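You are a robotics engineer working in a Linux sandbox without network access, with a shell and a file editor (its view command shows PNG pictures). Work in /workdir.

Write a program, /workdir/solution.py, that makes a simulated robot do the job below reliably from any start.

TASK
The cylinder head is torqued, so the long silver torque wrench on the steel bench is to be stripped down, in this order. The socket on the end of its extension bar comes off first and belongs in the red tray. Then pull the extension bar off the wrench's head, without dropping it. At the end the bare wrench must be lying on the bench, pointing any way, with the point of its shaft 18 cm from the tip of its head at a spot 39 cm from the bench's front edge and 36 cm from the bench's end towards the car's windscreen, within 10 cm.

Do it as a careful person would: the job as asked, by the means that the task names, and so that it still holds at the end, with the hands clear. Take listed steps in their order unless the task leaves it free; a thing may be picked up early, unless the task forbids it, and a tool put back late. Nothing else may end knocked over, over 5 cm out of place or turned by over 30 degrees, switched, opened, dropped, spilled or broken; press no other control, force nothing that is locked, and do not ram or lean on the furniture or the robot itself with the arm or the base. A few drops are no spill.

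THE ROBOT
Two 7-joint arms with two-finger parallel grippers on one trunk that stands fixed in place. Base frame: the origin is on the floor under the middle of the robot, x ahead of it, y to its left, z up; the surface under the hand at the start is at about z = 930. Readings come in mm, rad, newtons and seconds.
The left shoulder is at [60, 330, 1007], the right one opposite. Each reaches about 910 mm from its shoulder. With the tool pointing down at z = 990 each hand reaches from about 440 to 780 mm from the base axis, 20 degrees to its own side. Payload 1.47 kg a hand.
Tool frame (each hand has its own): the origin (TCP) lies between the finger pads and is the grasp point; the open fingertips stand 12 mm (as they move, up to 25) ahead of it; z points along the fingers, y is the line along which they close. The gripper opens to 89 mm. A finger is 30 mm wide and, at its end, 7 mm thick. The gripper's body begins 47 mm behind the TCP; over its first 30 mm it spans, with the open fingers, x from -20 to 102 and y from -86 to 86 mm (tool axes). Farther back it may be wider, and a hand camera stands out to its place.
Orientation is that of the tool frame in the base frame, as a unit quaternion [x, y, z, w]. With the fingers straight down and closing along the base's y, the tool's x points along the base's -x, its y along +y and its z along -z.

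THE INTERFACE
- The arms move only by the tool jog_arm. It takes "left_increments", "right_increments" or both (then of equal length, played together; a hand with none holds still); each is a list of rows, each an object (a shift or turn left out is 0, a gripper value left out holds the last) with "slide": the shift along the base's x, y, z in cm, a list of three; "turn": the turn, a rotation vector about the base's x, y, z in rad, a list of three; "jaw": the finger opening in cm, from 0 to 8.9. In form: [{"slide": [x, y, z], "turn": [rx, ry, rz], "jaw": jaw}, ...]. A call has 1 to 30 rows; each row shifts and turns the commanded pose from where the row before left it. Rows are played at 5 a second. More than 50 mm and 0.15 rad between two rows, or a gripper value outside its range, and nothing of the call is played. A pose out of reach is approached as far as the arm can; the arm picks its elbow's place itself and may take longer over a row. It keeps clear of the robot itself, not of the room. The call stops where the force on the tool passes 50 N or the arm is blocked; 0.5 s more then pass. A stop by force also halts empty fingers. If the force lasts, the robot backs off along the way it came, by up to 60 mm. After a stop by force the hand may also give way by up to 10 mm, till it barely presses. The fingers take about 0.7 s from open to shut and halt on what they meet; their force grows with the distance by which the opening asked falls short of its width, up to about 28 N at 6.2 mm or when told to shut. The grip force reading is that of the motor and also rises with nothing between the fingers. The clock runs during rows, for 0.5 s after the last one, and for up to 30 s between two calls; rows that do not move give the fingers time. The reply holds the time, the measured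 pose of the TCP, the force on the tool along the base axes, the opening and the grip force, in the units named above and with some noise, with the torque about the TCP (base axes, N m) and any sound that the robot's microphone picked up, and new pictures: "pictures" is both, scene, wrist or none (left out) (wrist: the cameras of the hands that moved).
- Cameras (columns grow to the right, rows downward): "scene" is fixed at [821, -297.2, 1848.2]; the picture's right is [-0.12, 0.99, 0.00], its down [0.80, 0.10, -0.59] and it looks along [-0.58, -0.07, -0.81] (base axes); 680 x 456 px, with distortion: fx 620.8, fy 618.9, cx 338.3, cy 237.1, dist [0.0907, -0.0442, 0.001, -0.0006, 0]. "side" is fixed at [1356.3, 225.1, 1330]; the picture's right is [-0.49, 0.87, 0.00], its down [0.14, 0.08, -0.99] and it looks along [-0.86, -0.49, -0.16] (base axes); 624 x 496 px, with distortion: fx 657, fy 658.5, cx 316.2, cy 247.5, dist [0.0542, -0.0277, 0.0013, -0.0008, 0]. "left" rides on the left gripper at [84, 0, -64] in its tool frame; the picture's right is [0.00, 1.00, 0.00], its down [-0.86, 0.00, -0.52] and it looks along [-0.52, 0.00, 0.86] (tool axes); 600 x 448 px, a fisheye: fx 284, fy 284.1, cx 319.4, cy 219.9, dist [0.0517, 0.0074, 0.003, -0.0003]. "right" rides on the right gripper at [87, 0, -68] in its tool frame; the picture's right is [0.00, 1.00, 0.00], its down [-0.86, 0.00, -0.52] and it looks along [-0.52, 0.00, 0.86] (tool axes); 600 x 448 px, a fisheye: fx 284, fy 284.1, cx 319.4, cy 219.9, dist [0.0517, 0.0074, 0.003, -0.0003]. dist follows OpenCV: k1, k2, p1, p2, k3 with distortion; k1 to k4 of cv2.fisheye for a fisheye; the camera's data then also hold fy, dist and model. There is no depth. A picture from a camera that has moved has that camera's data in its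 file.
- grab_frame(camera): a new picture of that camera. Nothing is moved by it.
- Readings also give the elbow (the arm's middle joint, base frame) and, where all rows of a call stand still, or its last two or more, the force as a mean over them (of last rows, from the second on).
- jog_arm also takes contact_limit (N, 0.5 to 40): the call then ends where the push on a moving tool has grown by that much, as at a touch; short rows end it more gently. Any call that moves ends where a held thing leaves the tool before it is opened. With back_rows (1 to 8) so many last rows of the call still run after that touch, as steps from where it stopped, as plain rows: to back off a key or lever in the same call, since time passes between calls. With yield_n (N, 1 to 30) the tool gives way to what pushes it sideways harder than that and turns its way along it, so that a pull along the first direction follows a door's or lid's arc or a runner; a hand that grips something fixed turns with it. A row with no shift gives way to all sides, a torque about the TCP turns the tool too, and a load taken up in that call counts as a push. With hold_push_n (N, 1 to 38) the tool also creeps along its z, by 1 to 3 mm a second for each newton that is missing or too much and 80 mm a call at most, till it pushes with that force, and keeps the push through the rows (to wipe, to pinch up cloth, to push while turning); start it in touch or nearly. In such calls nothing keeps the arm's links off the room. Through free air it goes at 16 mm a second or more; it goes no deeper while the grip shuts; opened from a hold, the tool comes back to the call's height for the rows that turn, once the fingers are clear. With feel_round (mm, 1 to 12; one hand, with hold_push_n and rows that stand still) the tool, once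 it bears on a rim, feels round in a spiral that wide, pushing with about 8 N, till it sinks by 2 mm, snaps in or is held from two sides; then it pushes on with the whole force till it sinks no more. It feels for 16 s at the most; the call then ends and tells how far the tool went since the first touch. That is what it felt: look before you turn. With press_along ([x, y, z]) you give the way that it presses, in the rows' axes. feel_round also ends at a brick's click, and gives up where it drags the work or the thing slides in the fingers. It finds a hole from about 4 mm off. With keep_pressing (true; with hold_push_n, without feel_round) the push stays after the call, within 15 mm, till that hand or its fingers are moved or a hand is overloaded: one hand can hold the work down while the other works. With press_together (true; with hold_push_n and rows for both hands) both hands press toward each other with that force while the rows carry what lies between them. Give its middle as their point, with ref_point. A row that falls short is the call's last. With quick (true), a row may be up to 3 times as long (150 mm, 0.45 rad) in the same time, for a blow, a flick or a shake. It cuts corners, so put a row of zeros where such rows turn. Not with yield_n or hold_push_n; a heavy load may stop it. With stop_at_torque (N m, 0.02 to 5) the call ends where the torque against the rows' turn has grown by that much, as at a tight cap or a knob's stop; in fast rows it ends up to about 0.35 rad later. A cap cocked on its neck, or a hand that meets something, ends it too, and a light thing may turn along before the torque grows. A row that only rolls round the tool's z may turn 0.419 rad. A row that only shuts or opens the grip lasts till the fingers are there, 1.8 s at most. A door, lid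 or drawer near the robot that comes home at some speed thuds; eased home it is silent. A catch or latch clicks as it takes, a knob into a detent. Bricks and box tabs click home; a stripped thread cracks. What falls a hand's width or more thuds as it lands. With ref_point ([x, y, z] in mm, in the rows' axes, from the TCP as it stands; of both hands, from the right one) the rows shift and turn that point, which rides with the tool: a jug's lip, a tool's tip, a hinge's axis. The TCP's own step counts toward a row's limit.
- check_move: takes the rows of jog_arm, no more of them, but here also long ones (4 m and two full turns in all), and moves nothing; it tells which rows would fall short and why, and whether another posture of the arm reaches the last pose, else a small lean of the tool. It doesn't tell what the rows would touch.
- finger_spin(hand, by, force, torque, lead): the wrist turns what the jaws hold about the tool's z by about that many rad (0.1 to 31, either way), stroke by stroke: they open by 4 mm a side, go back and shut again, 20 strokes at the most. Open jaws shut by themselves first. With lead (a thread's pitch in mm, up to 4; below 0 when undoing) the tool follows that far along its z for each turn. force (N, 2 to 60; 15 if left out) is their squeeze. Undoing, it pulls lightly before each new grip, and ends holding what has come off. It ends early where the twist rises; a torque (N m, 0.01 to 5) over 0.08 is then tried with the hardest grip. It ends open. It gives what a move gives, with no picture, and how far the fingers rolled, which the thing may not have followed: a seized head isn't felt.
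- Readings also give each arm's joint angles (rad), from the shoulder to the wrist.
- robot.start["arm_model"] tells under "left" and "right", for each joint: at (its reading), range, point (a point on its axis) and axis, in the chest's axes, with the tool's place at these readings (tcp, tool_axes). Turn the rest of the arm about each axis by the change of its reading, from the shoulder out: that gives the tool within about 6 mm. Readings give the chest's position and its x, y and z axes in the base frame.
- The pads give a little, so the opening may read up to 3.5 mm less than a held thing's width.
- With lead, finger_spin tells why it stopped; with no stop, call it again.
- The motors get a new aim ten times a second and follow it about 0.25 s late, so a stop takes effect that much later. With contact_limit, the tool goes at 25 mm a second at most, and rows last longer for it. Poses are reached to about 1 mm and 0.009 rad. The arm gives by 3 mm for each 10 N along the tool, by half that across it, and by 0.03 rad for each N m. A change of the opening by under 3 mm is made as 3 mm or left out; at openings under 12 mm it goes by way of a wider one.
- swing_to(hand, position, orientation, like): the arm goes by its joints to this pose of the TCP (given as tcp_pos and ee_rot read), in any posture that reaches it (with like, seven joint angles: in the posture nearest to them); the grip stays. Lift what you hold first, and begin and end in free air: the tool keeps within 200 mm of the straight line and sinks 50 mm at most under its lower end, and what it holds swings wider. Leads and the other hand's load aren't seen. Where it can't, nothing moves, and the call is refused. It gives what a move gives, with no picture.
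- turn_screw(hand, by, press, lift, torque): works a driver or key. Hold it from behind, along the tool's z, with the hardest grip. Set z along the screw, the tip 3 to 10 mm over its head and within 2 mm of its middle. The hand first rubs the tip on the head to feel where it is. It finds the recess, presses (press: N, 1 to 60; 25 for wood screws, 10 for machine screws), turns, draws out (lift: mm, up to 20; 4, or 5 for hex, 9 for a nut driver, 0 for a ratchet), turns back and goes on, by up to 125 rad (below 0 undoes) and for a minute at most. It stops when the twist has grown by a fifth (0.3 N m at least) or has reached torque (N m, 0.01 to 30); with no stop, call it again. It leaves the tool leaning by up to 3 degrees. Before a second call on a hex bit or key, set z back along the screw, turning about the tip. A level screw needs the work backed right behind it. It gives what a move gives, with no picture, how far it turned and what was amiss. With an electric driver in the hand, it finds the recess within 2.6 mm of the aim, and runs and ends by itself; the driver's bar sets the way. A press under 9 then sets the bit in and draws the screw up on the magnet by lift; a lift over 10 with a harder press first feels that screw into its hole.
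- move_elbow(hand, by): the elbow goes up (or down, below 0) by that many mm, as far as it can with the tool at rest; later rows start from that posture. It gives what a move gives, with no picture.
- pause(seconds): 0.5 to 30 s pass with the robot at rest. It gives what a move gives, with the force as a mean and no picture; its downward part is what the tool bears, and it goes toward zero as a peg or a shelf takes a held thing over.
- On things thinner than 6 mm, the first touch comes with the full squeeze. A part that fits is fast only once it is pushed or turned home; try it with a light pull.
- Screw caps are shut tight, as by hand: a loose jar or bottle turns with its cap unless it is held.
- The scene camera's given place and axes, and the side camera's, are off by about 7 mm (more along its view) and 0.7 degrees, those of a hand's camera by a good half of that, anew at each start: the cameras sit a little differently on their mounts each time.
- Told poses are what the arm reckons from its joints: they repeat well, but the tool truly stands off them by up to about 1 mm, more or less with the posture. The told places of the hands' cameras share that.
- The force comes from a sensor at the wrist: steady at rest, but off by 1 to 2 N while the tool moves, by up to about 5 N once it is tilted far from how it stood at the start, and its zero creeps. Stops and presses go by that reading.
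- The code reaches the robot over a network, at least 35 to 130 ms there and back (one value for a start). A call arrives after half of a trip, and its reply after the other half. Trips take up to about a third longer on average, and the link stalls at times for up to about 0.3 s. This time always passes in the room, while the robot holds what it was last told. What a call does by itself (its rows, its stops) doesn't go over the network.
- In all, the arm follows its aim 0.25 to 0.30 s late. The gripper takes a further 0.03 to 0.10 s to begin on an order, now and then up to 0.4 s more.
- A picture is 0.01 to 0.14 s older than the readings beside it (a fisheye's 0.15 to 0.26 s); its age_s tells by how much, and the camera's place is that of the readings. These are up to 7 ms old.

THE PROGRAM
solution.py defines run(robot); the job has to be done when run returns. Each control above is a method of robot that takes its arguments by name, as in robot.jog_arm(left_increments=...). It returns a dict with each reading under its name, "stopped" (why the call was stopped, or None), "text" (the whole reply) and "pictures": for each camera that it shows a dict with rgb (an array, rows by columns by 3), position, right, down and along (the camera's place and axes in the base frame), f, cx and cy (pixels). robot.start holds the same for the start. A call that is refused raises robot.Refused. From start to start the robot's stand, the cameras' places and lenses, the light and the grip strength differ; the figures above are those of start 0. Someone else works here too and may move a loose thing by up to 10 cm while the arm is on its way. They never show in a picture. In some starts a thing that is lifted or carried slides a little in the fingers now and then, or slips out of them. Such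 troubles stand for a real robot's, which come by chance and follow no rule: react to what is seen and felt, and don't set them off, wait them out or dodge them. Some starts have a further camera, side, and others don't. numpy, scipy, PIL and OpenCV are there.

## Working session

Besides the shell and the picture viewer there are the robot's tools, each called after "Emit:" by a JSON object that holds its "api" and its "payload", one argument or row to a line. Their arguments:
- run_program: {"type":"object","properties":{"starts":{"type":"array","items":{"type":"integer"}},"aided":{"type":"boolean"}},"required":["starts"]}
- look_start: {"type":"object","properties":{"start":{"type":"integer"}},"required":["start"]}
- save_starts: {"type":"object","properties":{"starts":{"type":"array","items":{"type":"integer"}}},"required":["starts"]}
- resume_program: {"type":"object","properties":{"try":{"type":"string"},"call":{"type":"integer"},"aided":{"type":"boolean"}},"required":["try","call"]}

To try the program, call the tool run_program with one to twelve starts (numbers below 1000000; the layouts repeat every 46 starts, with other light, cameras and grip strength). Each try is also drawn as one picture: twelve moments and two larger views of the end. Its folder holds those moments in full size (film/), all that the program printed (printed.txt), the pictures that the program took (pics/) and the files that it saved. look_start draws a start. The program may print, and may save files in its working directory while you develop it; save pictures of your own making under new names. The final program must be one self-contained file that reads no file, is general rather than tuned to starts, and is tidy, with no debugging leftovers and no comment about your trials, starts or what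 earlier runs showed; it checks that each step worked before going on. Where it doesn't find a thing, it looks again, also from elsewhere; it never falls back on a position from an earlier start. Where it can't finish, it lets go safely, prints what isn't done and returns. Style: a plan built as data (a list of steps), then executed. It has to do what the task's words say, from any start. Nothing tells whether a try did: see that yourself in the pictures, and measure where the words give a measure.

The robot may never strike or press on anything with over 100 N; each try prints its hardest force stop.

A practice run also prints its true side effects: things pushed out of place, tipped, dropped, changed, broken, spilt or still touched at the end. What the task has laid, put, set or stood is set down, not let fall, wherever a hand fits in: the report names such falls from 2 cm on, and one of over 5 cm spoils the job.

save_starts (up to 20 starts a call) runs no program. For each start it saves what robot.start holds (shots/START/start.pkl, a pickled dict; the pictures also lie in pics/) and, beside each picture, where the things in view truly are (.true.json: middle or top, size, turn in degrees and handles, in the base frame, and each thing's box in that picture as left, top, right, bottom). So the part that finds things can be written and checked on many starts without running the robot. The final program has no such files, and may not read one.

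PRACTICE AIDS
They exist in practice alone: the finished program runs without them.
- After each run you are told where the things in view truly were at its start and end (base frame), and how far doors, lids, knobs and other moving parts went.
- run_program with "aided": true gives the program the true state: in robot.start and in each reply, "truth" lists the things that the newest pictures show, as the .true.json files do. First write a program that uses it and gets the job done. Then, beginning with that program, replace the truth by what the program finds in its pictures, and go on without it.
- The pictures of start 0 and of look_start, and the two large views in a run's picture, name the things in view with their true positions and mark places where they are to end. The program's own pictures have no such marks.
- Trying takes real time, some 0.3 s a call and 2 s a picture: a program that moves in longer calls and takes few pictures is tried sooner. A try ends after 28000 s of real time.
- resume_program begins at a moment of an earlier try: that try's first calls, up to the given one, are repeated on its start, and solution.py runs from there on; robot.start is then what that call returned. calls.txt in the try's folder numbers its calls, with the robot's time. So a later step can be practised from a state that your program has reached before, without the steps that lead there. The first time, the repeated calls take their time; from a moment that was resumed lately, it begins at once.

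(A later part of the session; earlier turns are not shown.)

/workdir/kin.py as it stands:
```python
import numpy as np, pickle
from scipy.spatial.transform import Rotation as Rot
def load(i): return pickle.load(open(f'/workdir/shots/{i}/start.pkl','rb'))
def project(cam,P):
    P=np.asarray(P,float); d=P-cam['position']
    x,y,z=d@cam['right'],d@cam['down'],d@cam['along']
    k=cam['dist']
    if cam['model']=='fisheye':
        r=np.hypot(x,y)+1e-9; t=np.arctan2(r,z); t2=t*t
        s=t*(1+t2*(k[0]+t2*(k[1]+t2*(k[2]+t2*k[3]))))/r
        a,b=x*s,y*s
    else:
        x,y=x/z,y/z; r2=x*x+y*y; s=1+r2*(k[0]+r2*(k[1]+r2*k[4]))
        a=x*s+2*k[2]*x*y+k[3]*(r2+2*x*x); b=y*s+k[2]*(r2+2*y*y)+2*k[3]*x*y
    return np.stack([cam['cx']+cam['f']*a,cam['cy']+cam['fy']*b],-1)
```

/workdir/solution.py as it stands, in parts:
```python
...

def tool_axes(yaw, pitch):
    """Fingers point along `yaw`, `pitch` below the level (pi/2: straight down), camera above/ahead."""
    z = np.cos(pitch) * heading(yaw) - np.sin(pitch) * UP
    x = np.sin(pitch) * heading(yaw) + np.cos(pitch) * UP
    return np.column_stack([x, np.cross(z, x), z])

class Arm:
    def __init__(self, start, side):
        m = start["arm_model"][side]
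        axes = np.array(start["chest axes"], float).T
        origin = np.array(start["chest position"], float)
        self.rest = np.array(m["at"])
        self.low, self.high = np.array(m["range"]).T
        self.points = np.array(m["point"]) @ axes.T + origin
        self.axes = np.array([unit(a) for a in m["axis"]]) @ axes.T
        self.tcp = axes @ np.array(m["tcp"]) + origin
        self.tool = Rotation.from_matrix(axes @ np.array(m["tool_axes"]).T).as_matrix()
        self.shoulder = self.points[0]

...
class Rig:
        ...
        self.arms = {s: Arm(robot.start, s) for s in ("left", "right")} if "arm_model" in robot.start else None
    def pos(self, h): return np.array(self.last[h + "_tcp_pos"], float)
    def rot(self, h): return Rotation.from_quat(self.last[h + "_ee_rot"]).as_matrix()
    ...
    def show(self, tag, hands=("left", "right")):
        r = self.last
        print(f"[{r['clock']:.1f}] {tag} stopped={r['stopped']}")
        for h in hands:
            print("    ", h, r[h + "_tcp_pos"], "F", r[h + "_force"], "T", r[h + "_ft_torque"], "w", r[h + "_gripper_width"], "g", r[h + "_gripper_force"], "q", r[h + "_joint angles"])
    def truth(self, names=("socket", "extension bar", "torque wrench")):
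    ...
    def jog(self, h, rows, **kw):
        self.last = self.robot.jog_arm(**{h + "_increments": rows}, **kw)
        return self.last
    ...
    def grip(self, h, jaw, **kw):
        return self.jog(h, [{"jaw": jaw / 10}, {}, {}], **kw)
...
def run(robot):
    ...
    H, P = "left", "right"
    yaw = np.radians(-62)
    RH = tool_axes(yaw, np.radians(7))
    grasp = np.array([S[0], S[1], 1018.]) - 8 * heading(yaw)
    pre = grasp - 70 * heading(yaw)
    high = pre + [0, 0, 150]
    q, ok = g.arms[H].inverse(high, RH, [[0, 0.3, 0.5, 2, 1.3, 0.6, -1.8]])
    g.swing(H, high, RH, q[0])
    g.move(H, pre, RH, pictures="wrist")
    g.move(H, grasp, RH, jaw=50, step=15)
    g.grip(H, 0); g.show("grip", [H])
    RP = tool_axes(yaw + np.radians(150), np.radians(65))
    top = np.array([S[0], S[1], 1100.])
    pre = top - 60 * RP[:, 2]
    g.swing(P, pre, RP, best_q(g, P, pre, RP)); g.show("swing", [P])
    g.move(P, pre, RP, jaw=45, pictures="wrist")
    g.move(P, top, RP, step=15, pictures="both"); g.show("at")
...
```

View /workdir/m.png

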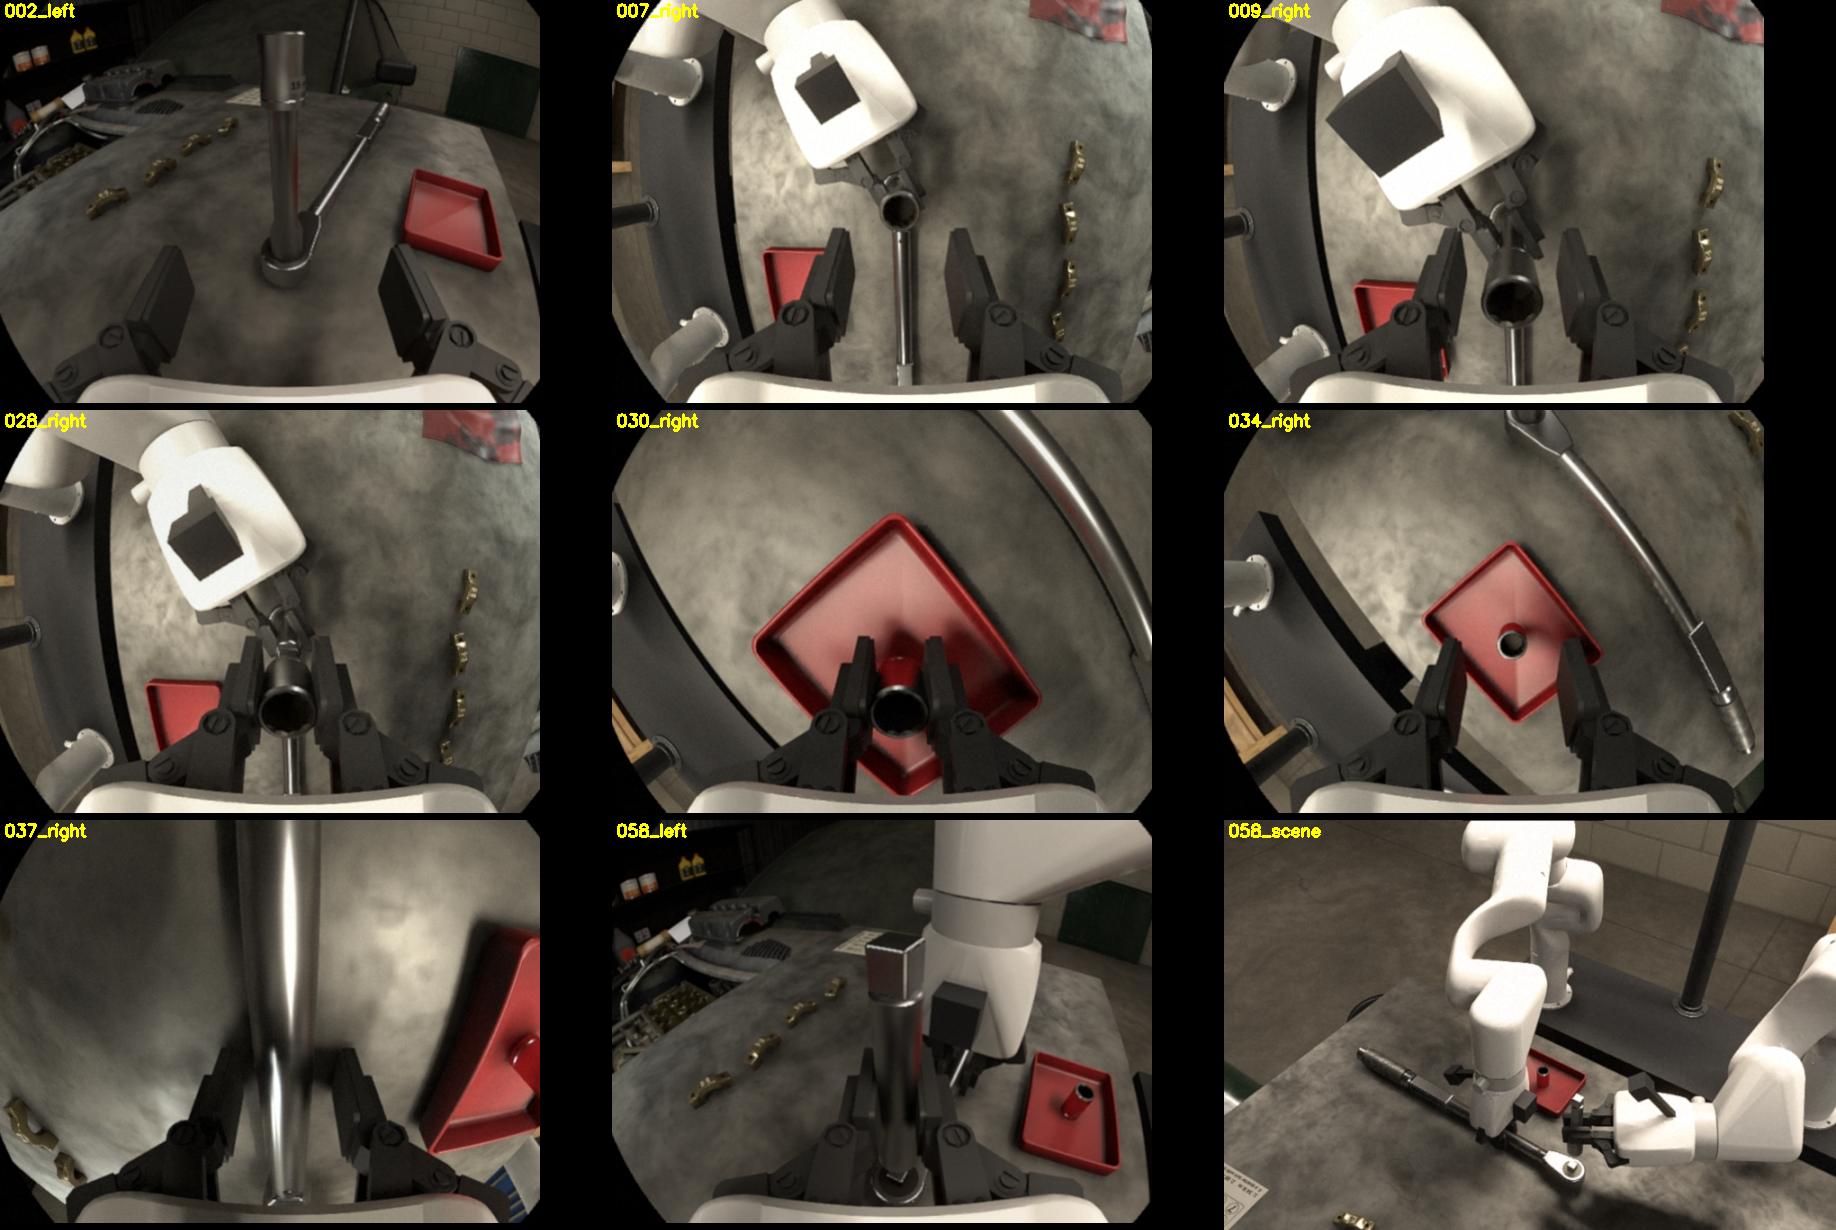

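```bash
cd /workdir
mkdir -p src; cat > src/a_head.py <<'E'
"""Strip the torque wrench: socket into the red tray, extension bar off, bare wrench to its spot.

Lengths are in mm, angles in rad, forces in N, all in the base frame.
"""
from dataclasses import dataclass, field, replace
from typing import Callable

import cv2
import numpy as np
from scipy import ndimage, optimize
from scipy.spatial.transform import Rotation

HANDS = ("left", "right")
UP = np.array([0.0, 0.0, 1.0])
BENCH_Z = 930.0

# The wrench's spot: the shaft's point 180 from the tip goes 390 from the front edge, 360 from the end.
MARK_FROM_TIP, SPOT_FROM_FRONT, SPOT_FROM_END = 180.0, 390.0, 360.0

# The parts' sizes. Heights are above the bench, lengths run from the drive towards the grip.
HEAD_RADIUS, WRENCH_LENGTH, SHAFT_WIDTH, SHAFT_HEIGHT = 21.0, 440.0, 22.0, 21.0
BAR_WIDTH, BAR_FOOT, BAR_TOP = 17.0, 31.0, 156.0
SOCKET_WIDTH, SOCKET_LENGTH, SOCKET_TOP = 23.0, 38.0, 180.0
TRAY_SIZE, TRAY_RIM, TRAY_FLOOR = (130.0, 105.0), 22.0, 4.0
MARK = MARK_FROM_TIP - HEAD_RADIUS

OPEN, AJAR = 89.0, 52.0


class Trouble(Exception):
    """A step did not come out as it should."""


def unit(v):
    return np.asarray(v, float) / np.linalg.norm(v)


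def heading(angle):
    return np.array([np.cos(angle), np.sin(angle), 0.0])


def bearing(v):
    return float(np.arctan2(v[1], v[0]))


def wrap(angle):
    return (angle + np.pi) % (2 * np.pi) - np.pi


def above_bench(point, height):
    return np.array([point[0], point[1], BENCH_Z + height])


def level_distance(a, b):
    return float(np.hypot(a[0] - b[0], a[1] - b[1]))


def degrees(*values):
    return np.radians(values)


def short_of(value, wanted):
    """How far a value stays under what is wanted, as a share of it."""
    return np.maximum(wanted - value, 0.0) / wanted


E
cat > src/b_arm.py <<'E'
# ---------------------------------------------------------------- things and poses

@dataclass(frozen=True)
class Pose:
    """A tool pose whose fingers close on the level. They point along yaw, pitch below the level."""
    pos: np.ndarray
    yaw: float
    pitch: float

    @property
    def axes(self):
        ahead, side = heading(self.yaw), -heading(self.yaw + np.pi / 2)
        sin, cos = np.sin(self.pitch), np.cos(self.pitch)
        return np.column_stack([sin * ahead + cos * UP, side, cos * ahead - sin * UP])

    def moved(self, shift):
        return replace(self, pos=self.pos + shift)

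    def raised(self, by):
        return self.moved(by * UP)

    def backed(self, by):
        return self.moved(-by * self.axes[:, 2])

    def at_height(self, height):
        return replace(self, pos=above_bench(self.pos, height))


@dataclass(frozen=True)
class Wrench:
    """The wrench by its drive's place on the bench and the direction from there to its grip."""
    drive: np.ndarray
    yaw: float

    def point(self, along, height=SHAFT_HEIGHT):
        return above_bench(self.drive + along * heading(self.yaw), height)

    def balls(self, top=0.0):
        lying = [[*self.point(s), 14 if 70 < s < 230 else 20] for s in np.arange(0, WRENCH_LENGTH, 12)]
        return np.array(lying + [[*self.point(0, h), 12] for h in np.arange(top - 10, BAR_FOOT, -10)])


@dataclass(frozen=True)
class Tray:
    middle: np.ndarray
    yaw: float

    def rim(self, count=12):
        a, b = TRAY_SIZE[0] / 2 * heading(self.yaw), TRAY_SIZE[1] / 2 * heading(self.yaw + np.pi / 2)
        run = np.linspace(-1, 1, count)[:, None]
        return above_bench(self.middle, TRAY_RIM) + np.vstack([a + run * b, -a + run * b, b + run * a, -b + run * a])

    def balls(self):
        return np.array([[*(p - 6 * UP), 6] for p in self.rim()])


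@dataclass(frozen=True)
class Bench:
    """The bench by its front corner at the windscreen's end and the direction from front to back."""
    corner: np.ndarray
    yaw: float

    def point(self, from_end, from_front):
        return above_bench(self.corner + from_end * heading(self.yaw + np.pi / 2) + from_front * heading(self.yaw), 0)

    def inset(self, points):
        """How far points lie inside the front edge and the end."""
        offset = points - above_bench(self.corner, 0)
        return np.minimum(offset @ heading(self.yaw), offset @ heading(self.yaw + np.pi / 2))

    @property
    def spot(self):
        return self.point(SPOT_FROM_END, SPOT_FROM_FRONT)


# ---------------------------------------------------------------- the robot's shape and reach

def hand_boxes(jaw):
    """The hand as boxes (low corner, high corner) in its tool frame; the first two are the fingers."""
    half, tip, knuckle = jaw / 2, 25 - 13 * (jaw / OPEN) ** 2, 52 + 0.39 * jaw
    return np.array([
        [[-15, half, -20], [15, half + 10, tip]], [[-15, -half - 10, -20], [15, -half, tip]],
        [[-18, half, -47], [18, half + 26, -20]], [[-18, -half - 26, -47], [18, -half, -20]],
        [[-20, -knuckle, -80], [20, knuckle, -40]], [[-24, -54, -70], [24, 54, -47]],
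        [[-38, -54, -150], [38, 54, -70]], [[-42, -42, -275], [42, 42, -150]],
        [[36, -15, -120], [104, 15, -50]], [[-72, -22, -118], [-36, 22, -70]]], float)


def hand_balls(pose, jaw):
    """Points along the edges of the hand's boxes, as balls (x, y, z, radius) of no size."""
    low, high = hand_boxes(jaw).transpose(1, 0, 2)
    grid = np.stack(np.meshgrid(*[np.linspace(0, 1, 5)] * 3), -1).reshape(-1, 3)
    edges = grid[(grid % 1 == 0).sum(1) >= 2]
    points = (low[:, None] + edges * (high - low)[:, None]).reshape(-1, 3) @ pose.axes.T + pose.pos
    return np.column_stack([points, np.zeros(len(points))])


def hand_gap(pose, jaw, balls):
    """The least distance between the hand and the balls."""
    local = ((balls[:, :3] - pose.pos) @ pose.axes)[:, None]
    boxes = hand_boxes(jaw)
    over = np.maximum(boxes[:, 0] - local, local - boxes[:, 1])
    distance = np.linalg.norm(np.maximum(over, 0), axis=2) + np.minimum(over.max(2), 0)
    return float((distance - balls[:, 3:]).min())


def hands_gap(a, jaw_a, b, jaw_b):
    return min(hand_gap(a, jaw_a, hand_balls(b, jaw_b)), hand_gap(b, jaw_b, hand_balls(a, jaw_a)))


def balls_gap(a, b):
    return float((np.linalg.norm(a[:, None, :3] - b[:, :3], axis=2) - a[:, 3:] - b[:, 3]).min())


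class Arm:
    """One arm's kinematics, for many postures at once."""

    def __init__(self, start, hand):
        model = start["arm_model"][hand]
        chest, origin = np.array(start["chest axes"], float), np.array(start["chest position"], float)
        self.rest = np.array(model["at"])
        self.low, self.high = np.array(model["range"]).T
        self.points = np.array(model["point"]) @ chest + origin
        self.axes = np.array([unit(axis) for axis in model["axis"]]) @ chest
        self.tcp = np.array(model["tcp"]) @ chest + origin
        self.tool = Rotation.from_matrix((np.array(model["tool_axes"]) @ chest).T).as_matrix()
        self.shoulder = self.points[0]
        self.outward = np.sign(self.shoulder[1])

    def forward(self, q):
        """The tool's place and axes, and each joint's point and axis."""
        turn, shift = np.tile(np.eye(3), (len(q), 1, 1)), np.zeros((len(q), 3))
        points, axes = np.empty((2, len(q), 7, 3))
        for j in range(7):
            points[:, j], axes[:, j] = turn @ self.points[j] + shift, turn @ self.axes[j]
            turn = turn @ Rotation.from_rotvec((q[:, j, None] - self.rest[j]) * self.axes[j]).as_matrix()
            shift = points[:, j] - turn @ self.points[j]
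        return turn @ self.tcp + shift, turn @ self.tool, points, axes

    def inverse(self, pos, axes, q, rounds):
        """Postures near q that reach the poses, and which of them do."""
        for _ in range(rounds):
            tcp, tool, points, pivots = self.forward(q)
            twist = Rotation.from_matrix(axes @ tool.transpose(0, 2, 1)).as_rotvec()
            error = np.hstack([(pos - tcp) / 300, twist])
            rates = np.concatenate([np.cross(pivots, tcp[:, None] - points) / 300, pivots], 2)
            step = (rates @ np.linalg.solve(rates.transpose(0, 2, 1) @ rates + 0.002 * np.eye(6), error[..., None]))[..., 0]
            step /= np.maximum(np.abs(step).max(1, keepdims=True) / 0.4, 1)
            q = np.clip(q + step, self.low + 0.05, self.high - 0.05)
        return q, np.linalg.norm(error, axis=1) < 0.006

    def strain(self, q):
        """How awkward postures are: near a limit, stretched, elbow swung aside or wrist near the bench."""
        points = self.forward(q)[2]
        room = np.minimum(q - self.low, self.high - q)
        stretch = np.linalg.norm(points[:, 4] - self.shoulder, axis=1)
        return (3 * short_of(room, 0.6).sum(1) ** 2 + 3 * short_of(650 - stretch, 30) ** 2 + 0.5 * q[:, 2] ** 2
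                + 6 * short_of(points[:, 3:5, 2].min(1) - BENCH_Z - 60, 80) ** 2)

    def follow(self, routes, seeds):
        """For each route of poses: its least strain (infinite if out of reach) and the postures along it."""
        q = np.tile(seeds, (len(routes), 1))
        strain, trail = np.zeros(len(q)), []
        for poses in zip(*routes):
            pos = np.repeat([pose.pos for pose in poses], len(seeds), 0)
            axes = np.repeat([pose.axes for pose in poses], len(seeds), 0)
            q, reached = self.inverse(pos, axes, q, 14 if trail else 35)
            strain = np.maximum(strain, np.where(reached, self.strain(q), np.inf))
            trail.append(q)
        best = strain.reshape(len(routes), -1).argmin(1) + len(seeds) * np.arange(len(routes))
        return strain[best], np.stack(trail, 1)[best]

    def seeds(self, pose_bearing, wrist_rolls=(0.0,), tool_rolls=(-1.5, 1.5)):
        """Elbow-up postures that face a bearing, as first guesses."""
        first = pose_bearing * np.sign(self.axes[0][2])
        return np.array([[first, 0.4, 0, 1.5, a, 0.5 if a else 1.3, b] for a in wrist_rolls for b in tool_rolls])

    def balls(self, q):
        """The arm from its foot to its wrist as balls."""
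        points = self.forward(np.array([q]))[2][0]
        links = ((points[0] - 250 * UP, points[0], 62), (points[0], points[3], 62), (points[3], points[4], 54))
        return np.array([[*p, radius] for a, b, radius in links for p in np.linspace(a, b, 8)])

    def azimuth(self, point):
        return bearing(point - self.shoulder)

    def around(self, azimuth, radius, height):
        return above_bench(self.shoulder + radius * heading(azimuth), height)


# ---------------------------------------------------------------- moving the hands

class Hands:
    """The robot's controls, in terms of poses."""

    def __init__(self, robot):
        self.robot, self.reading = robot, robot.start
        self.arms = {hand: Arm(robot.start, hand) for hand in HANDS}

    def joints(self, hand):
        return np.array(self.reading[hand + "_joint angles"], float)

    def force(self, hand):
        return np.array(self.reading[hand + "_force"], float)

    def width(self, hand):
        return self.reading[hand + "_gripper_width"]

    def axes(self, hand):
        return Rotation.from_quat(self.reading[hand + "_ee_rot"]).as_matrix()

    def pose(self, hand):
        axes = self.axes(hand)
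        yaw = bearing(axes[:, 1]) + np.pi / 2
        pitch = np.arctan2(-axes[2, 2], axes[:, 2] @ heading(yaw))
        return Pose(np.array(self.reading[hand + "_tcp_pos"], float), yaw, float(pitch))

    def balls(self, hand):
        """The arm and its hand as they stand."""
        return np.vstack([self.arms[hand].balls(self.joints(hand)), hand_balls(self.pose(hand), self.width(hand))])

    def path(self, hand, route, stride):
        """Poses one row apart along a route. The yaw turns the way round that the last joint allows."""
        arm, q = self.arms[hand], self.joints(hand)
        last = self.pose(hand)
        rolled = arm.azimuth(last.pos) + q[6] * arm.forward(q[None])[3][0, 6, 2]
        last = replace(last, yaw=rolled + wrap(last.yaw - rolled))
        poses = []
        for goal in route:
            facing = arm.azimuth(goal.pos)
            goal = replace(goal, yaw=facing + wrap(goal.yaw - facing))
            turn = np.hypot(goal.yaw - last.yaw, goal.pitch - last.pitch)
            count = int(np.ceil(max(np.linalg.norm(goal.pos - last.pos) / stride, turn / 0.12, 1)))
            poses += [Pose(last.pos + s * (goal.pos - last.pos), last.yaw + s * (goal.yaw - last.yaw),
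                           last.pitch + s * (goal.pitch - last.pitch)) for s in np.arange(1, count + 1) / count]
            last = goal
        return poses

    def rows(self, hand, poses, jaw):
        pos, axes, rows = self.pose(hand).pos, self.axes(hand), []
        for pose in poses:
            rows.append({"slide": ((pose.pos - pos) / 10).tolist(),
                         "turn": Rotation.from_matrix(pose.axes @ axes.T).as_rotvec().tolist()})
            pos, axes = pose.pos, pose.axes
        if jaw is not None:
            rows[0]["jaw"] = jaw / 10
        return rows

    def play(self, rows, **options):
        """Play each hand's rows together; tells why the robot stopped early, if it did."""
        count = max(map(len, rows.values()))
        rows = {hand: own + [{}] * (count - len(own)) for hand, own in rows.items()}
        for first in range(0, count, 30):
            part = {hand + "_increments": own[first:first + 30] for hand, own in rows.items()}
            self.reading = self.robot.jog_arm(**part, **options)
            if self.reading["stopped"]:
                return self.reading["stopped"]
        return None

    def go_together(self, routes, jaw=None, stride=40.0, **options):
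        rows = {hand: self.rows(hand, self.path(hand, route, stride), jaw) for hand, route in routes.items()}
        stopped = self.play(rows, **options)
        if stopped:
            raise Trouble(stopped)
        for hand, route in routes.items():
            if np.linalg.norm(self.pose(hand).pos - route[-1].pos) > 15:
                raise Trouble(f"the {hand} hand did not get where it was sent")

    def go(self, hand, *route, **options):
        self.go_together({hand: route}, **options)

    def creep(self, hand, goal):
        """A slow last approach that ends at any touch."""
        self.go(hand, goal, stride=8.0, contact_limit=8)

    def lower(self, hand, depth, touch):
        """Go down until something is felt; tells whether it was."""
        count = int(np.ceil(depth / 3))
        return bool(self.play({hand: [{"slide": [0, 0, -depth / count / 10]}] * count}, contact_limit=touch))

    def nudge(self, shifts, count=1):
        """Shift the hands' aims, which under load is not the same as their places, and let them settle."""
        return self.play({hand: [{"slide": (np.asarray(shift) / count / 10).tolist()}] * count + [{}, {}]
                          for hand, shift in shifts.items()})

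    def set_jaw(self, hand, jaw):
        self.play({hand: [{"jaw": jaw / 10}, {}, {}]})

    def holds(self, hand, width):
        return -4.0 < self.width(hand) - width < 3.0

    def swing(self, hand, pose, posture):
        self.reading = self.robot.swing_to(hand=hand, position=pose.pos.tolist(), like=posture.tolist(),
                                           orientation=Rotation.from_matrix(pose.axes).as_quat().tolist())
        if self.reading["stopped"]:
            raise Trouble(self.reading["stopped"])

    def picture(self, hand):
        """A wrist picture, taken once the hand is at rest."""
        self.reading = self.robot.pause(seconds=0.5)
        self.reading = self.robot.grab_frame(camera=hand)
        return self.reading["pictures"][hand]


E
cat > t_plan.py <<'E'
exec(open('src/a_head.py').read()+open('src/b_arm.py').read())
from kin import load
import time
np.set_printoptions(precision=2,suppress=True,linewidth=170)
def bar_route(arm, grip):
    ready = grip.backed(75).raised(15)
    radius = min(level_distance(ready.pos, arm.shoulder), 580)
    facing = arm.azimuth(ready.pos); skew = grip.yaw - facing
    aside = 0.25 * arm.outward
    gate = Pose(arm.around(facing, radius, 170), grip.yaw, grip.pitch)
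    standby = Pose(arm.around(aside, 540, 340), aside + skew, grip.pitch)
    return [standby, gate, ready, grip]
for i,H,P,bar in [(0,'left','right',(425,-427)),(1,'right','left',(356,496)),(2,'left','right',(602,49))]:
    s=load(i); A=Arm(s,H); B=Arm(s,P)
    pos=above_bench(bar,98); az=A.azimuth(pos)
    grips=[Pose(pos-8*heading(az+d),az+d,p) for p in degrees(5,10) for d in np.radians(np.arange(-45,46,7.5))]
    t=time.time()
    routes=[bar_route(A,g)[::-1] for g in grips]
    st,tr=A.follow(routes,A.seeds(az,(-2,-1,1,2),(-2,2)))
    print(i,time.time()-t)
    for g,a,q in zip(grips,st,tr):
        if a<5: print('  ',round(np.degrees(g.yaw-az)),round(np.degrees(g.pitch)),round(a,2),q[0],q[-1],A.forward(q)[2][:,4,2].round(), round(min(hand_gap(g,AJAR,B.balls(B.rest)[:8]),balls_gap(A.balls(q[0]),B.balls(B.rest)[:8]))))
E
python3 t_plan.py
```

```text
0 0.06665325164794922
   -45 5 0.29 [ 0.83  1.02  0.19  0.9   1.54  0.92 -1.92] [-0.11 -0.2  -0.47  1.96  1.48  1.15 -1.77] [1076. 1103. 1165. 1306.] 252
   -38 5 0.09 [ 0.84  0.92  0.23  1.06  1.68  0.76 -2.05] [-0.05 -0.3  -0.43  2.05  1.5   0.91 -1.76] [1085. 1111. 1167. 1306.] 244
   -30 5 0.07 [ 0.85  0.86  0.28  1.15  1.83  0.6  -2.19] [-0.01 -0.37 -0.37  2.12  1.55  0.66 -1.78] [1094. 1120. 1171. 1307.] 237
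   -22 5 0.08 [ 0.87  0.82  0.31  1.18  2.05  0.45 -2.37] [ 0.11 -0.42 -0.36  2.14  1.63  0.39 -1.82] [1104. 1130. 1175. 1310.] 226
   -15 5 0.25 [ 1.12  0.78 -0.05  1.21  2.4   0.45 -2.44] [ 0.73 -0.54 -0.7   2.02  2.06 -0.1  -2.39] [1107. 1133. 1185. 1347.] 204
   -8 5 2.62 [ 0.53  1.3   1.3   1.34  0.19 -0.55 -1.34] [-1.62  1.03  2.29  2.13  1.11 -0.96 -1.89] [1033. 1052. 1094. 1316.] 132
   7 5 3.16 [ 1.71  1.3  -1.29  1.34 -0.19 -0.55  1.34] [ 2.03  0.5  -2.51  2.36 -0.48 -0.36  0.73] [1032. 1051. 1094. 1235.] 148
   15 5 0.2 [ 1.12  0.78  0.05  1.21 -2.4   0.45  2.44] [ 0.64 -0.55 -0.63  2.19 -1.93  0.67  1.7 ] [1107. 1133. 1185. 1301.] 111
   22 5 0.25 [ 1.17  0.8   0.04  1.21 -2.18  0.58  2.27] [ 0.89 -0.58 -0.71  2.18 -1.92  1.    1.67] [1098. 1125. 1177. 1299.] 77
   30 5 0.27 [ 1.2   0.84  0.07  1.17 -2.01  0.73  2.14] [ 1.01 -0.53 -0.74  2.14 -1.88  1.21  1.7 ] [1090. 1117. 1171. 1301.] 47
   38 5 0.28 [ 1.25  0.9   0.08  1.07 -1.87  0.88  2.03] [ 1.05 -0.41 -0.75  2.06 -1.8   1.35  1.73] [1083. 1110. 1167. 1304.] 29
   45 5 0.31 [ 1.3   1.01  0.07  0.9  -1.74  1.02  1.92] [ 1.08 -0.27 -0.79  1.97 -1.7   1.45  1.76] [1075. 1103. 1165. 1306.] 29
   -45 10 0.4 [ 0.96  1.01 -0.08  0.87  1.63  0.99 -1.82] [ 0.39 -0.3  -0.85  1.93  1.24  1.   -1.64] [1090. 1124. 1181. 1318.] 253
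   -38 10 0.12 [ 0.87  0.9   0.18  1.05  1.57  0.73 -1.93] [ 0.05 -0.31 -0.5   2.02  1.34  0.86 -1.64] [1097. 1131. 1183. 1318.] 244
   -30 10 0.09 [ 0.89  0.84  0.22  1.14  1.7   0.55 -2.04] [ 0.08 -0.38 -0.43  2.09  1.34  0.61 -1.61] [1104. 1138. 1185. 1316.] 237
   -22 10 0.08 [ 0.91  0.81  0.26  1.17  1.88  0.39 -2.18] [ 0.19 -0.43 -0.41  2.14  1.34  0.34 -1.57] [1114. 1148. 1190. 1313.] 224
   -15 10 0.12 [ 0.95  0.81  0.28  1.13  2.15  0.24 -2.4 ] [ 0.42 -0.48 -0.48  2.18  1.24  0.01 -1.46] [1126. 1160. 1197. 1304.] 207
   -8 10 2.12 [ 1.06  0.82  0.12  1.07  2.55  0.16 -2.66] [ 0.53 -0.37 -0.57  1.86  2.55 -0.22 -2.75] [1137. 1168. 1211. 1382.] 195
   0 10 3.29 [ 0.88  0.95  0.53  1.33  0.3  -0.53 -0.67] [-0.33 -0.38 -0.03  2.33 -0.47 -0.22  0.44] [1012. 1037. 1068. 1245.] 124
   7 10 2.13 [ 1.18  0.82 -0.12  1.07 -2.55  0.16  2.66] [ 0.37 -0.47 -0.55  2.14 -1.72  0.3   1.53] [1137. 1168. 1211. 1310.] 150
   15 10 0.18 [ 1.1   0.79  0.05  1.17 -2.21  0.35  2.26] [ 0.59 -0.52 -0.6   2.15 -1.74  0.63  1.55] [1118. 1153. 1200. 1311.] 113
   22 10 0.24 [ 1.14  0.79  0.06  1.19 -2.02  0.51  2.11] [ 0.86 -0.56 -0.69  2.14 -1.78  0.97  1.58] [1109. 1143. 1192. 1313.] 79
   30 10 0.26 [ 1.19  0.83  0.07  1.15 -1.87  0.67  2.01] [ 0.98 -0.51 -0.72  2.09 -1.76  1.18  1.62] [1102. 1136. 1186. 1317.] 50
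   38 10 0.28 [ 1.24  0.9   0.08  1.05 -1.74  0.83  1.92] [ 1.04 -0.4  -0.74  2.01 -1.69  1.32  1.67] [1096. 1130. 1183. 1320.] 33
   45 10 0.4 [ 1.29  1.01  0.08  0.87 -1.63  0.99  1.82] [ 1.07 -0.26 -0.78  1.92 -1.6   1.42  1.7 ] [1090. 1124. 1181. 1323.] 33
1 0.067474365234375
   -38 5 1.75 [ 1.34  1.15  0.11  0.67 -1.78  0.84  1.83] [ 1.22 -0.49 -0.85  2.07 -1.87  1.44  1.71] [1069. 1103. 1168. 1302.] -9
   -30 5 0.51 [ 1.29  1.04  0.09  0.85 -1.91  0.68  1.97] [ 1.13 -0.6  -0.8   2.14 -1.93  1.3   1.67] [1079. 1112. 1171. 1299.] -9
   -22 5 0.29 [ 1.25  0.98  0.07  0.92 -2.06  0.53  2.09] [ 1.01 -0.65 -0.77  2.19 -1.96  1.08  1.64] [1087. 1120. 1177. 1297.] 13
   -15 5 0.27 [ 1.21  0.97  0.06  0.91 -2.25  0.37  2.25] [ 0.83 -0.64 -0.74  2.2  -1.98  0.79  1.64] [1097. 1130. 1185. 1297.] 46
   -8 5 3.15 [ 1.65  1.33 -1.21  1.03 -0.23 -0.41  1.35] [ 2.01  0.51 -2.5   2.35 -0.52 -0.37  0.77] [1033. 1053. 1093. 1237.] 83
   0 5 4.95 [ 1.44  1.19 -0.68  0.98 -0.25 -0.49  0.84] [ 1.47 -0.83 -0.91  2.14  1.06 -1.   -1.64] [ 999. 1017. 1049. 1297.] 119
   8 5 2.66 [ 0.81  1.33  1.21  1.03  0.23 -0.41 -1.35] [-1.52  1.12  2.31  2.11  1.08 -1.06 -1.97] [1033. 1052. 1093. 1321.] 68
   15 5 0.25 [ 1.24  0.97 -0.06  0.91  2.25  0.37 -2.25] [ 0.74 -0.54 -0.71  2.01  2.1  -0.1  -2.44] [1097. 1130. 1185. 1349.] 131
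   22 5 0.3 [ 1.2   0.98 -0.07  0.92  2.06  0.53 -2.1 ] [ 0.81 -0.67 -0.78  2.18  1.23 -0.01 -1.68] [1087. 1120. 1177. 1300.] 154
   30 5 0.51 [ 1.16  1.04 -0.09  0.85  1.91  0.68 -1.97] [ 0.63 -0.57 -0.78  2.14  1.27  0.34 -1.7 ] [1079. 1111. 1171. 1301.] 179
   38 5 1.75 [ 1.11  1.15 -0.11  0.67  1.78  0.84 -1.83] [ 0.49 -0.45 -0.81  2.07  1.31  0.68 -1.72] [1069. 1103. 1167. 1303.] 198
   -38 10 2.03 [ 1.41  1.16 -0.13  0.63 -1.42  0.75  1.69] [ 1.54 -0.72 -0.96  2.03 -1.96  1.68  1.59] [1080. 1123. 1183. 1314.] -3
   -30 10 0.69 [ 1.28  1.04  0.1   0.83 -1.75  0.65  1.82] [ 1.13 -0.58 -0.79  2.09 -1.82  1.27  1.6 ] [1089. 1130. 1186. 1315.] -3
   -22 10 0.28 [ 1.23  0.98  0.09  0.9  -1.87  0.48  1.9 ] [ 0.98 -0.62 -0.74  2.14 -1.82  1.04  1.56] [1095. 1138. 1192. 1312.] 18
   -15 10 0.33 [ 1.19  0.98  0.07  0.89 -2.    0.3   2.  ] [ 0.79 -0.61 -0.71  2.16 -1.8   0.75  1.52] [1102. 1148. 1200. 1309.] 50
   -8 10 2.0 [ 1.28  1.05 -0.25  0.72 -2.07  0.01  2.29] [ 0.65 -0.58 -0.72  2.16 -1.78  0.46  1.48] [1120. 1169. 1210. 1306.] 86
   0 10 3.25 [ 1.34  1.08 -0.39  1.02 -0.36 -0.38  0.66] [ 1.3  -0.65 -0.86  2.05  1.31 -0.83 -1.71] [1012. 1038. 1068. 1323.] 120
   8 10 2.02 [ 1.18  1.05  0.26  0.72  2.07  0.01 -2.29] [ 0.53 -0.38 -0.55  1.89  2.41 -0.22 -2.6 ] [1120. 1169. 1210. 1377.] 112
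   15 10 0.35 [ 1.26  0.98 -0.07  0.89  2.    0.3  -2.  ] [ 1.1  -0.69 -0.84  1.93  1.9  -0.41 -2.39] [1102. 1148. 1200. 1367.] 123
   22 10 0.28 [ 1.22  0.98 -0.09  0.9   1.87  0.48 -1.91] [ 0.59 -0.56 -0.68  2.18  1.02  0.13 -1.38] [1095. 1137. 1191. 1299.] 150
   30 10 0.68 [ 1.17  1.04 -0.1   0.83  1.75  0.65 -1.82] [ 0.56 -0.54 -0.74  2.12  1.07  0.38 -1.48] [1089. 1130. 1186. 1306.] 177
   38 10 2.02 [ 1.05  1.16  0.13  0.63  1.42  0.75 -1.69] [ 0.12 -0.33 -0.55  2.02  1.31  0.83 -1.64] [1080. 1123. 1183. 1318.] 198
2 0.06742167472839355
   -45 5 0.03 [ 0.03  0.23  0.12  2.1   1.81  1.16 -2.36] [-0.37 -0.16 -0.26  1.94  1.51  1.25 -1.77] [1103. 1122. 1165. 1306.] 536
   -38 5 0.03 [ 0.07  0.16  0.13  2.18  1.97  1.05 -2.42] [-0.32 -0.26 -0.23  2.04  1.54  1.02 -1.77] [1106. 1124. 1167. 1306.] 535
   -30 5 0.03 [ 0.12  0.1   0.14  2.24  2.15  0.94 -2.5 ] [-0.25 -0.34 -0.2   2.11  1.59  0.78 -1.77] [1110. 1127. 1170. 1307.] 531
   -22 5 0.19 [ 0.37  0.06 -0.05  2.28  2.36  0.84 -2.6 ] [ 0.11 -0.42 -0.37  2.14  1.61  0.42 -1.81] [1114. 1132. 1176. 1310.] 524
   -15 5 1.57 [ 0.43  0.04 -0.05  2.29  2.59  0.74 -2.75] [ 0.38 -0.46 -0.47  2.11  1.81  0.08 -2.02] [1119. 1138. 1184. 1324.] 514
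   -7 5 2.64 [-0.71  1.46  1.67  2.4   0.24 -1.08 -1.6 ] [-1.59  1.07  2.3   2.12  1.11 -0.99 -1.93] [1052. 1072. 1123. 1318.] 431
   7 5 2.65 [ 1.67  1.46 -1.67  2.4  -0.24 -1.08  1.61] [ 1.42  0.79 -2.3   2.18 -1.13 -0.67  1.65] [1052. 1072. 1123. 1297.] 244
   15 5 1.56 [ 0.53  0.04  0.05  2.29 -2.59  0.74  2.75] [ 0.05 -0.41 -0.22  2.16 -1.85  0.42  1.82] [1119. 1138. 1184. 1310.] 411
   22 5 0.19 [ 0.59  0.06  0.05  2.28 -2.36  0.84  2.6 ] [ 0.28 -0.41 -0.29  2.16 -1.77  0.73  1.76] [1114. 1132. 1176. 1306.] 380
   30 5 0.04 [ 0.64  0.1   0.06  2.24 -2.16  0.95  2.49] [ 0.38 -0.35 -0.3   2.11 -1.71  0.97  1.76] [1110. 1128. 1171. 1306.] 353
   38 5 0.04 [ 0.69  0.16  0.08  2.18 -1.98  1.08  2.41] [ 0.43 -0.26 -0.28  2.04 -1.64  1.16  1.77] [1106. 1124. 1167. 1306.] 331
   45 5 0.03 [ 0.73  0.23  0.09  2.1  -1.84  1.2   2.35] [ 0.45 -0.16 -0.26  1.94 -1.57  1.33  1.77] [1103. 1122. 1165. 1307.] 317
   -45 10 0.04 [ 0.07  0.2   0.1   2.08  1.74  1.09 -2.28] [-0.34 -0.16 -0.28  1.9   1.4   1.22 -1.69] [1120. 1144. 1181. 1322.] 536
   -38 10 0.03 [ 0.11  0.13  0.11  2.16  1.89  0.96 -2.34] [-0.28 -0.26 -0.25  2.    1.41  0.99 -1.67] [1123. 1146. 1183. 1320.] 535
   -30 10 0.02 [ 0.15  0.08  0.13  2.21  2.07  0.83 -2.41] [-0.22 -0.34 -0.21  2.07  1.43  0.75 -1.64] [1127. 1149. 1185. 1318.] 532
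   -22 10 0.05 [ 0.21  0.04  0.14  2.24  2.28  0.71 -2.52] [-0.1  -0.39 -0.21  2.13  1.44  0.48 -1.61] [1132. 1153. 1189. 1315.] 524
   -15 10 0.71 [ 0.45  0.02 -0.05  2.25  2.53  0.61 -2.68] [ 0.43 -0.48 -0.49  2.18  1.23  0.03 -1.46] [1138. 1162. 1200. 1304.] 514
   -7 10 2.64 [-0.72  1.32  1.69  2.38  0.4  -1.04 -1.56] [-1.62  0.96  2.3   2.01  1.3  -0.94 -2.02] [1070. 1096. 1142. 1346.] 433
   7 10 2.79 [ 1.68  1.32 -1.69  2.38 -0.4  -1.04  1.56] [ 1.56  0.63 -2.36  2.05 -1.49 -0.53  1.87] [1070. 1096. 1142. 1335.] 258
   15 10 0.71 [ 0.51  0.02  0.05  2.25 -2.53  0.61  2.67] [ 0.01 -0.41 -0.2   2.14 -1.6   0.39  1.59] [1138. 1162. 1199. 1315.] 412
   22 10 0.04 [ 0.57  0.04  0.05  2.24 -2.28  0.72  2.52] [ 0.26 -0.4  -0.28  2.12 -1.6   0.71  1.62] [1131. 1154. 1190. 1316.] 380
   30 10 0.04 [ 0.62  0.08  0.06  2.21 -2.07  0.84  2.41] [ 0.37 -0.34 -0.29  2.07 -1.57  0.94  1.65] [1126. 1149. 1185. 1319.] 353
   38 10 0.04 [ 0.67  0.13  0.08  2.16 -1.9   0.98  2.33] [ 0.41 -0.26 -0.27  1.99 -1.53  1.14  1.68] [1122. 1146. 1183. 1321.] 332
   45 10 0.03 [ 0.71  0.2   0.09  2.08 -1.76  1.12  2.28] [ 0.44 -0.16 -0.25  1.89 -1.47  1.31  1.7 ] [1119. 1144. 1181. 1323.] 317
```

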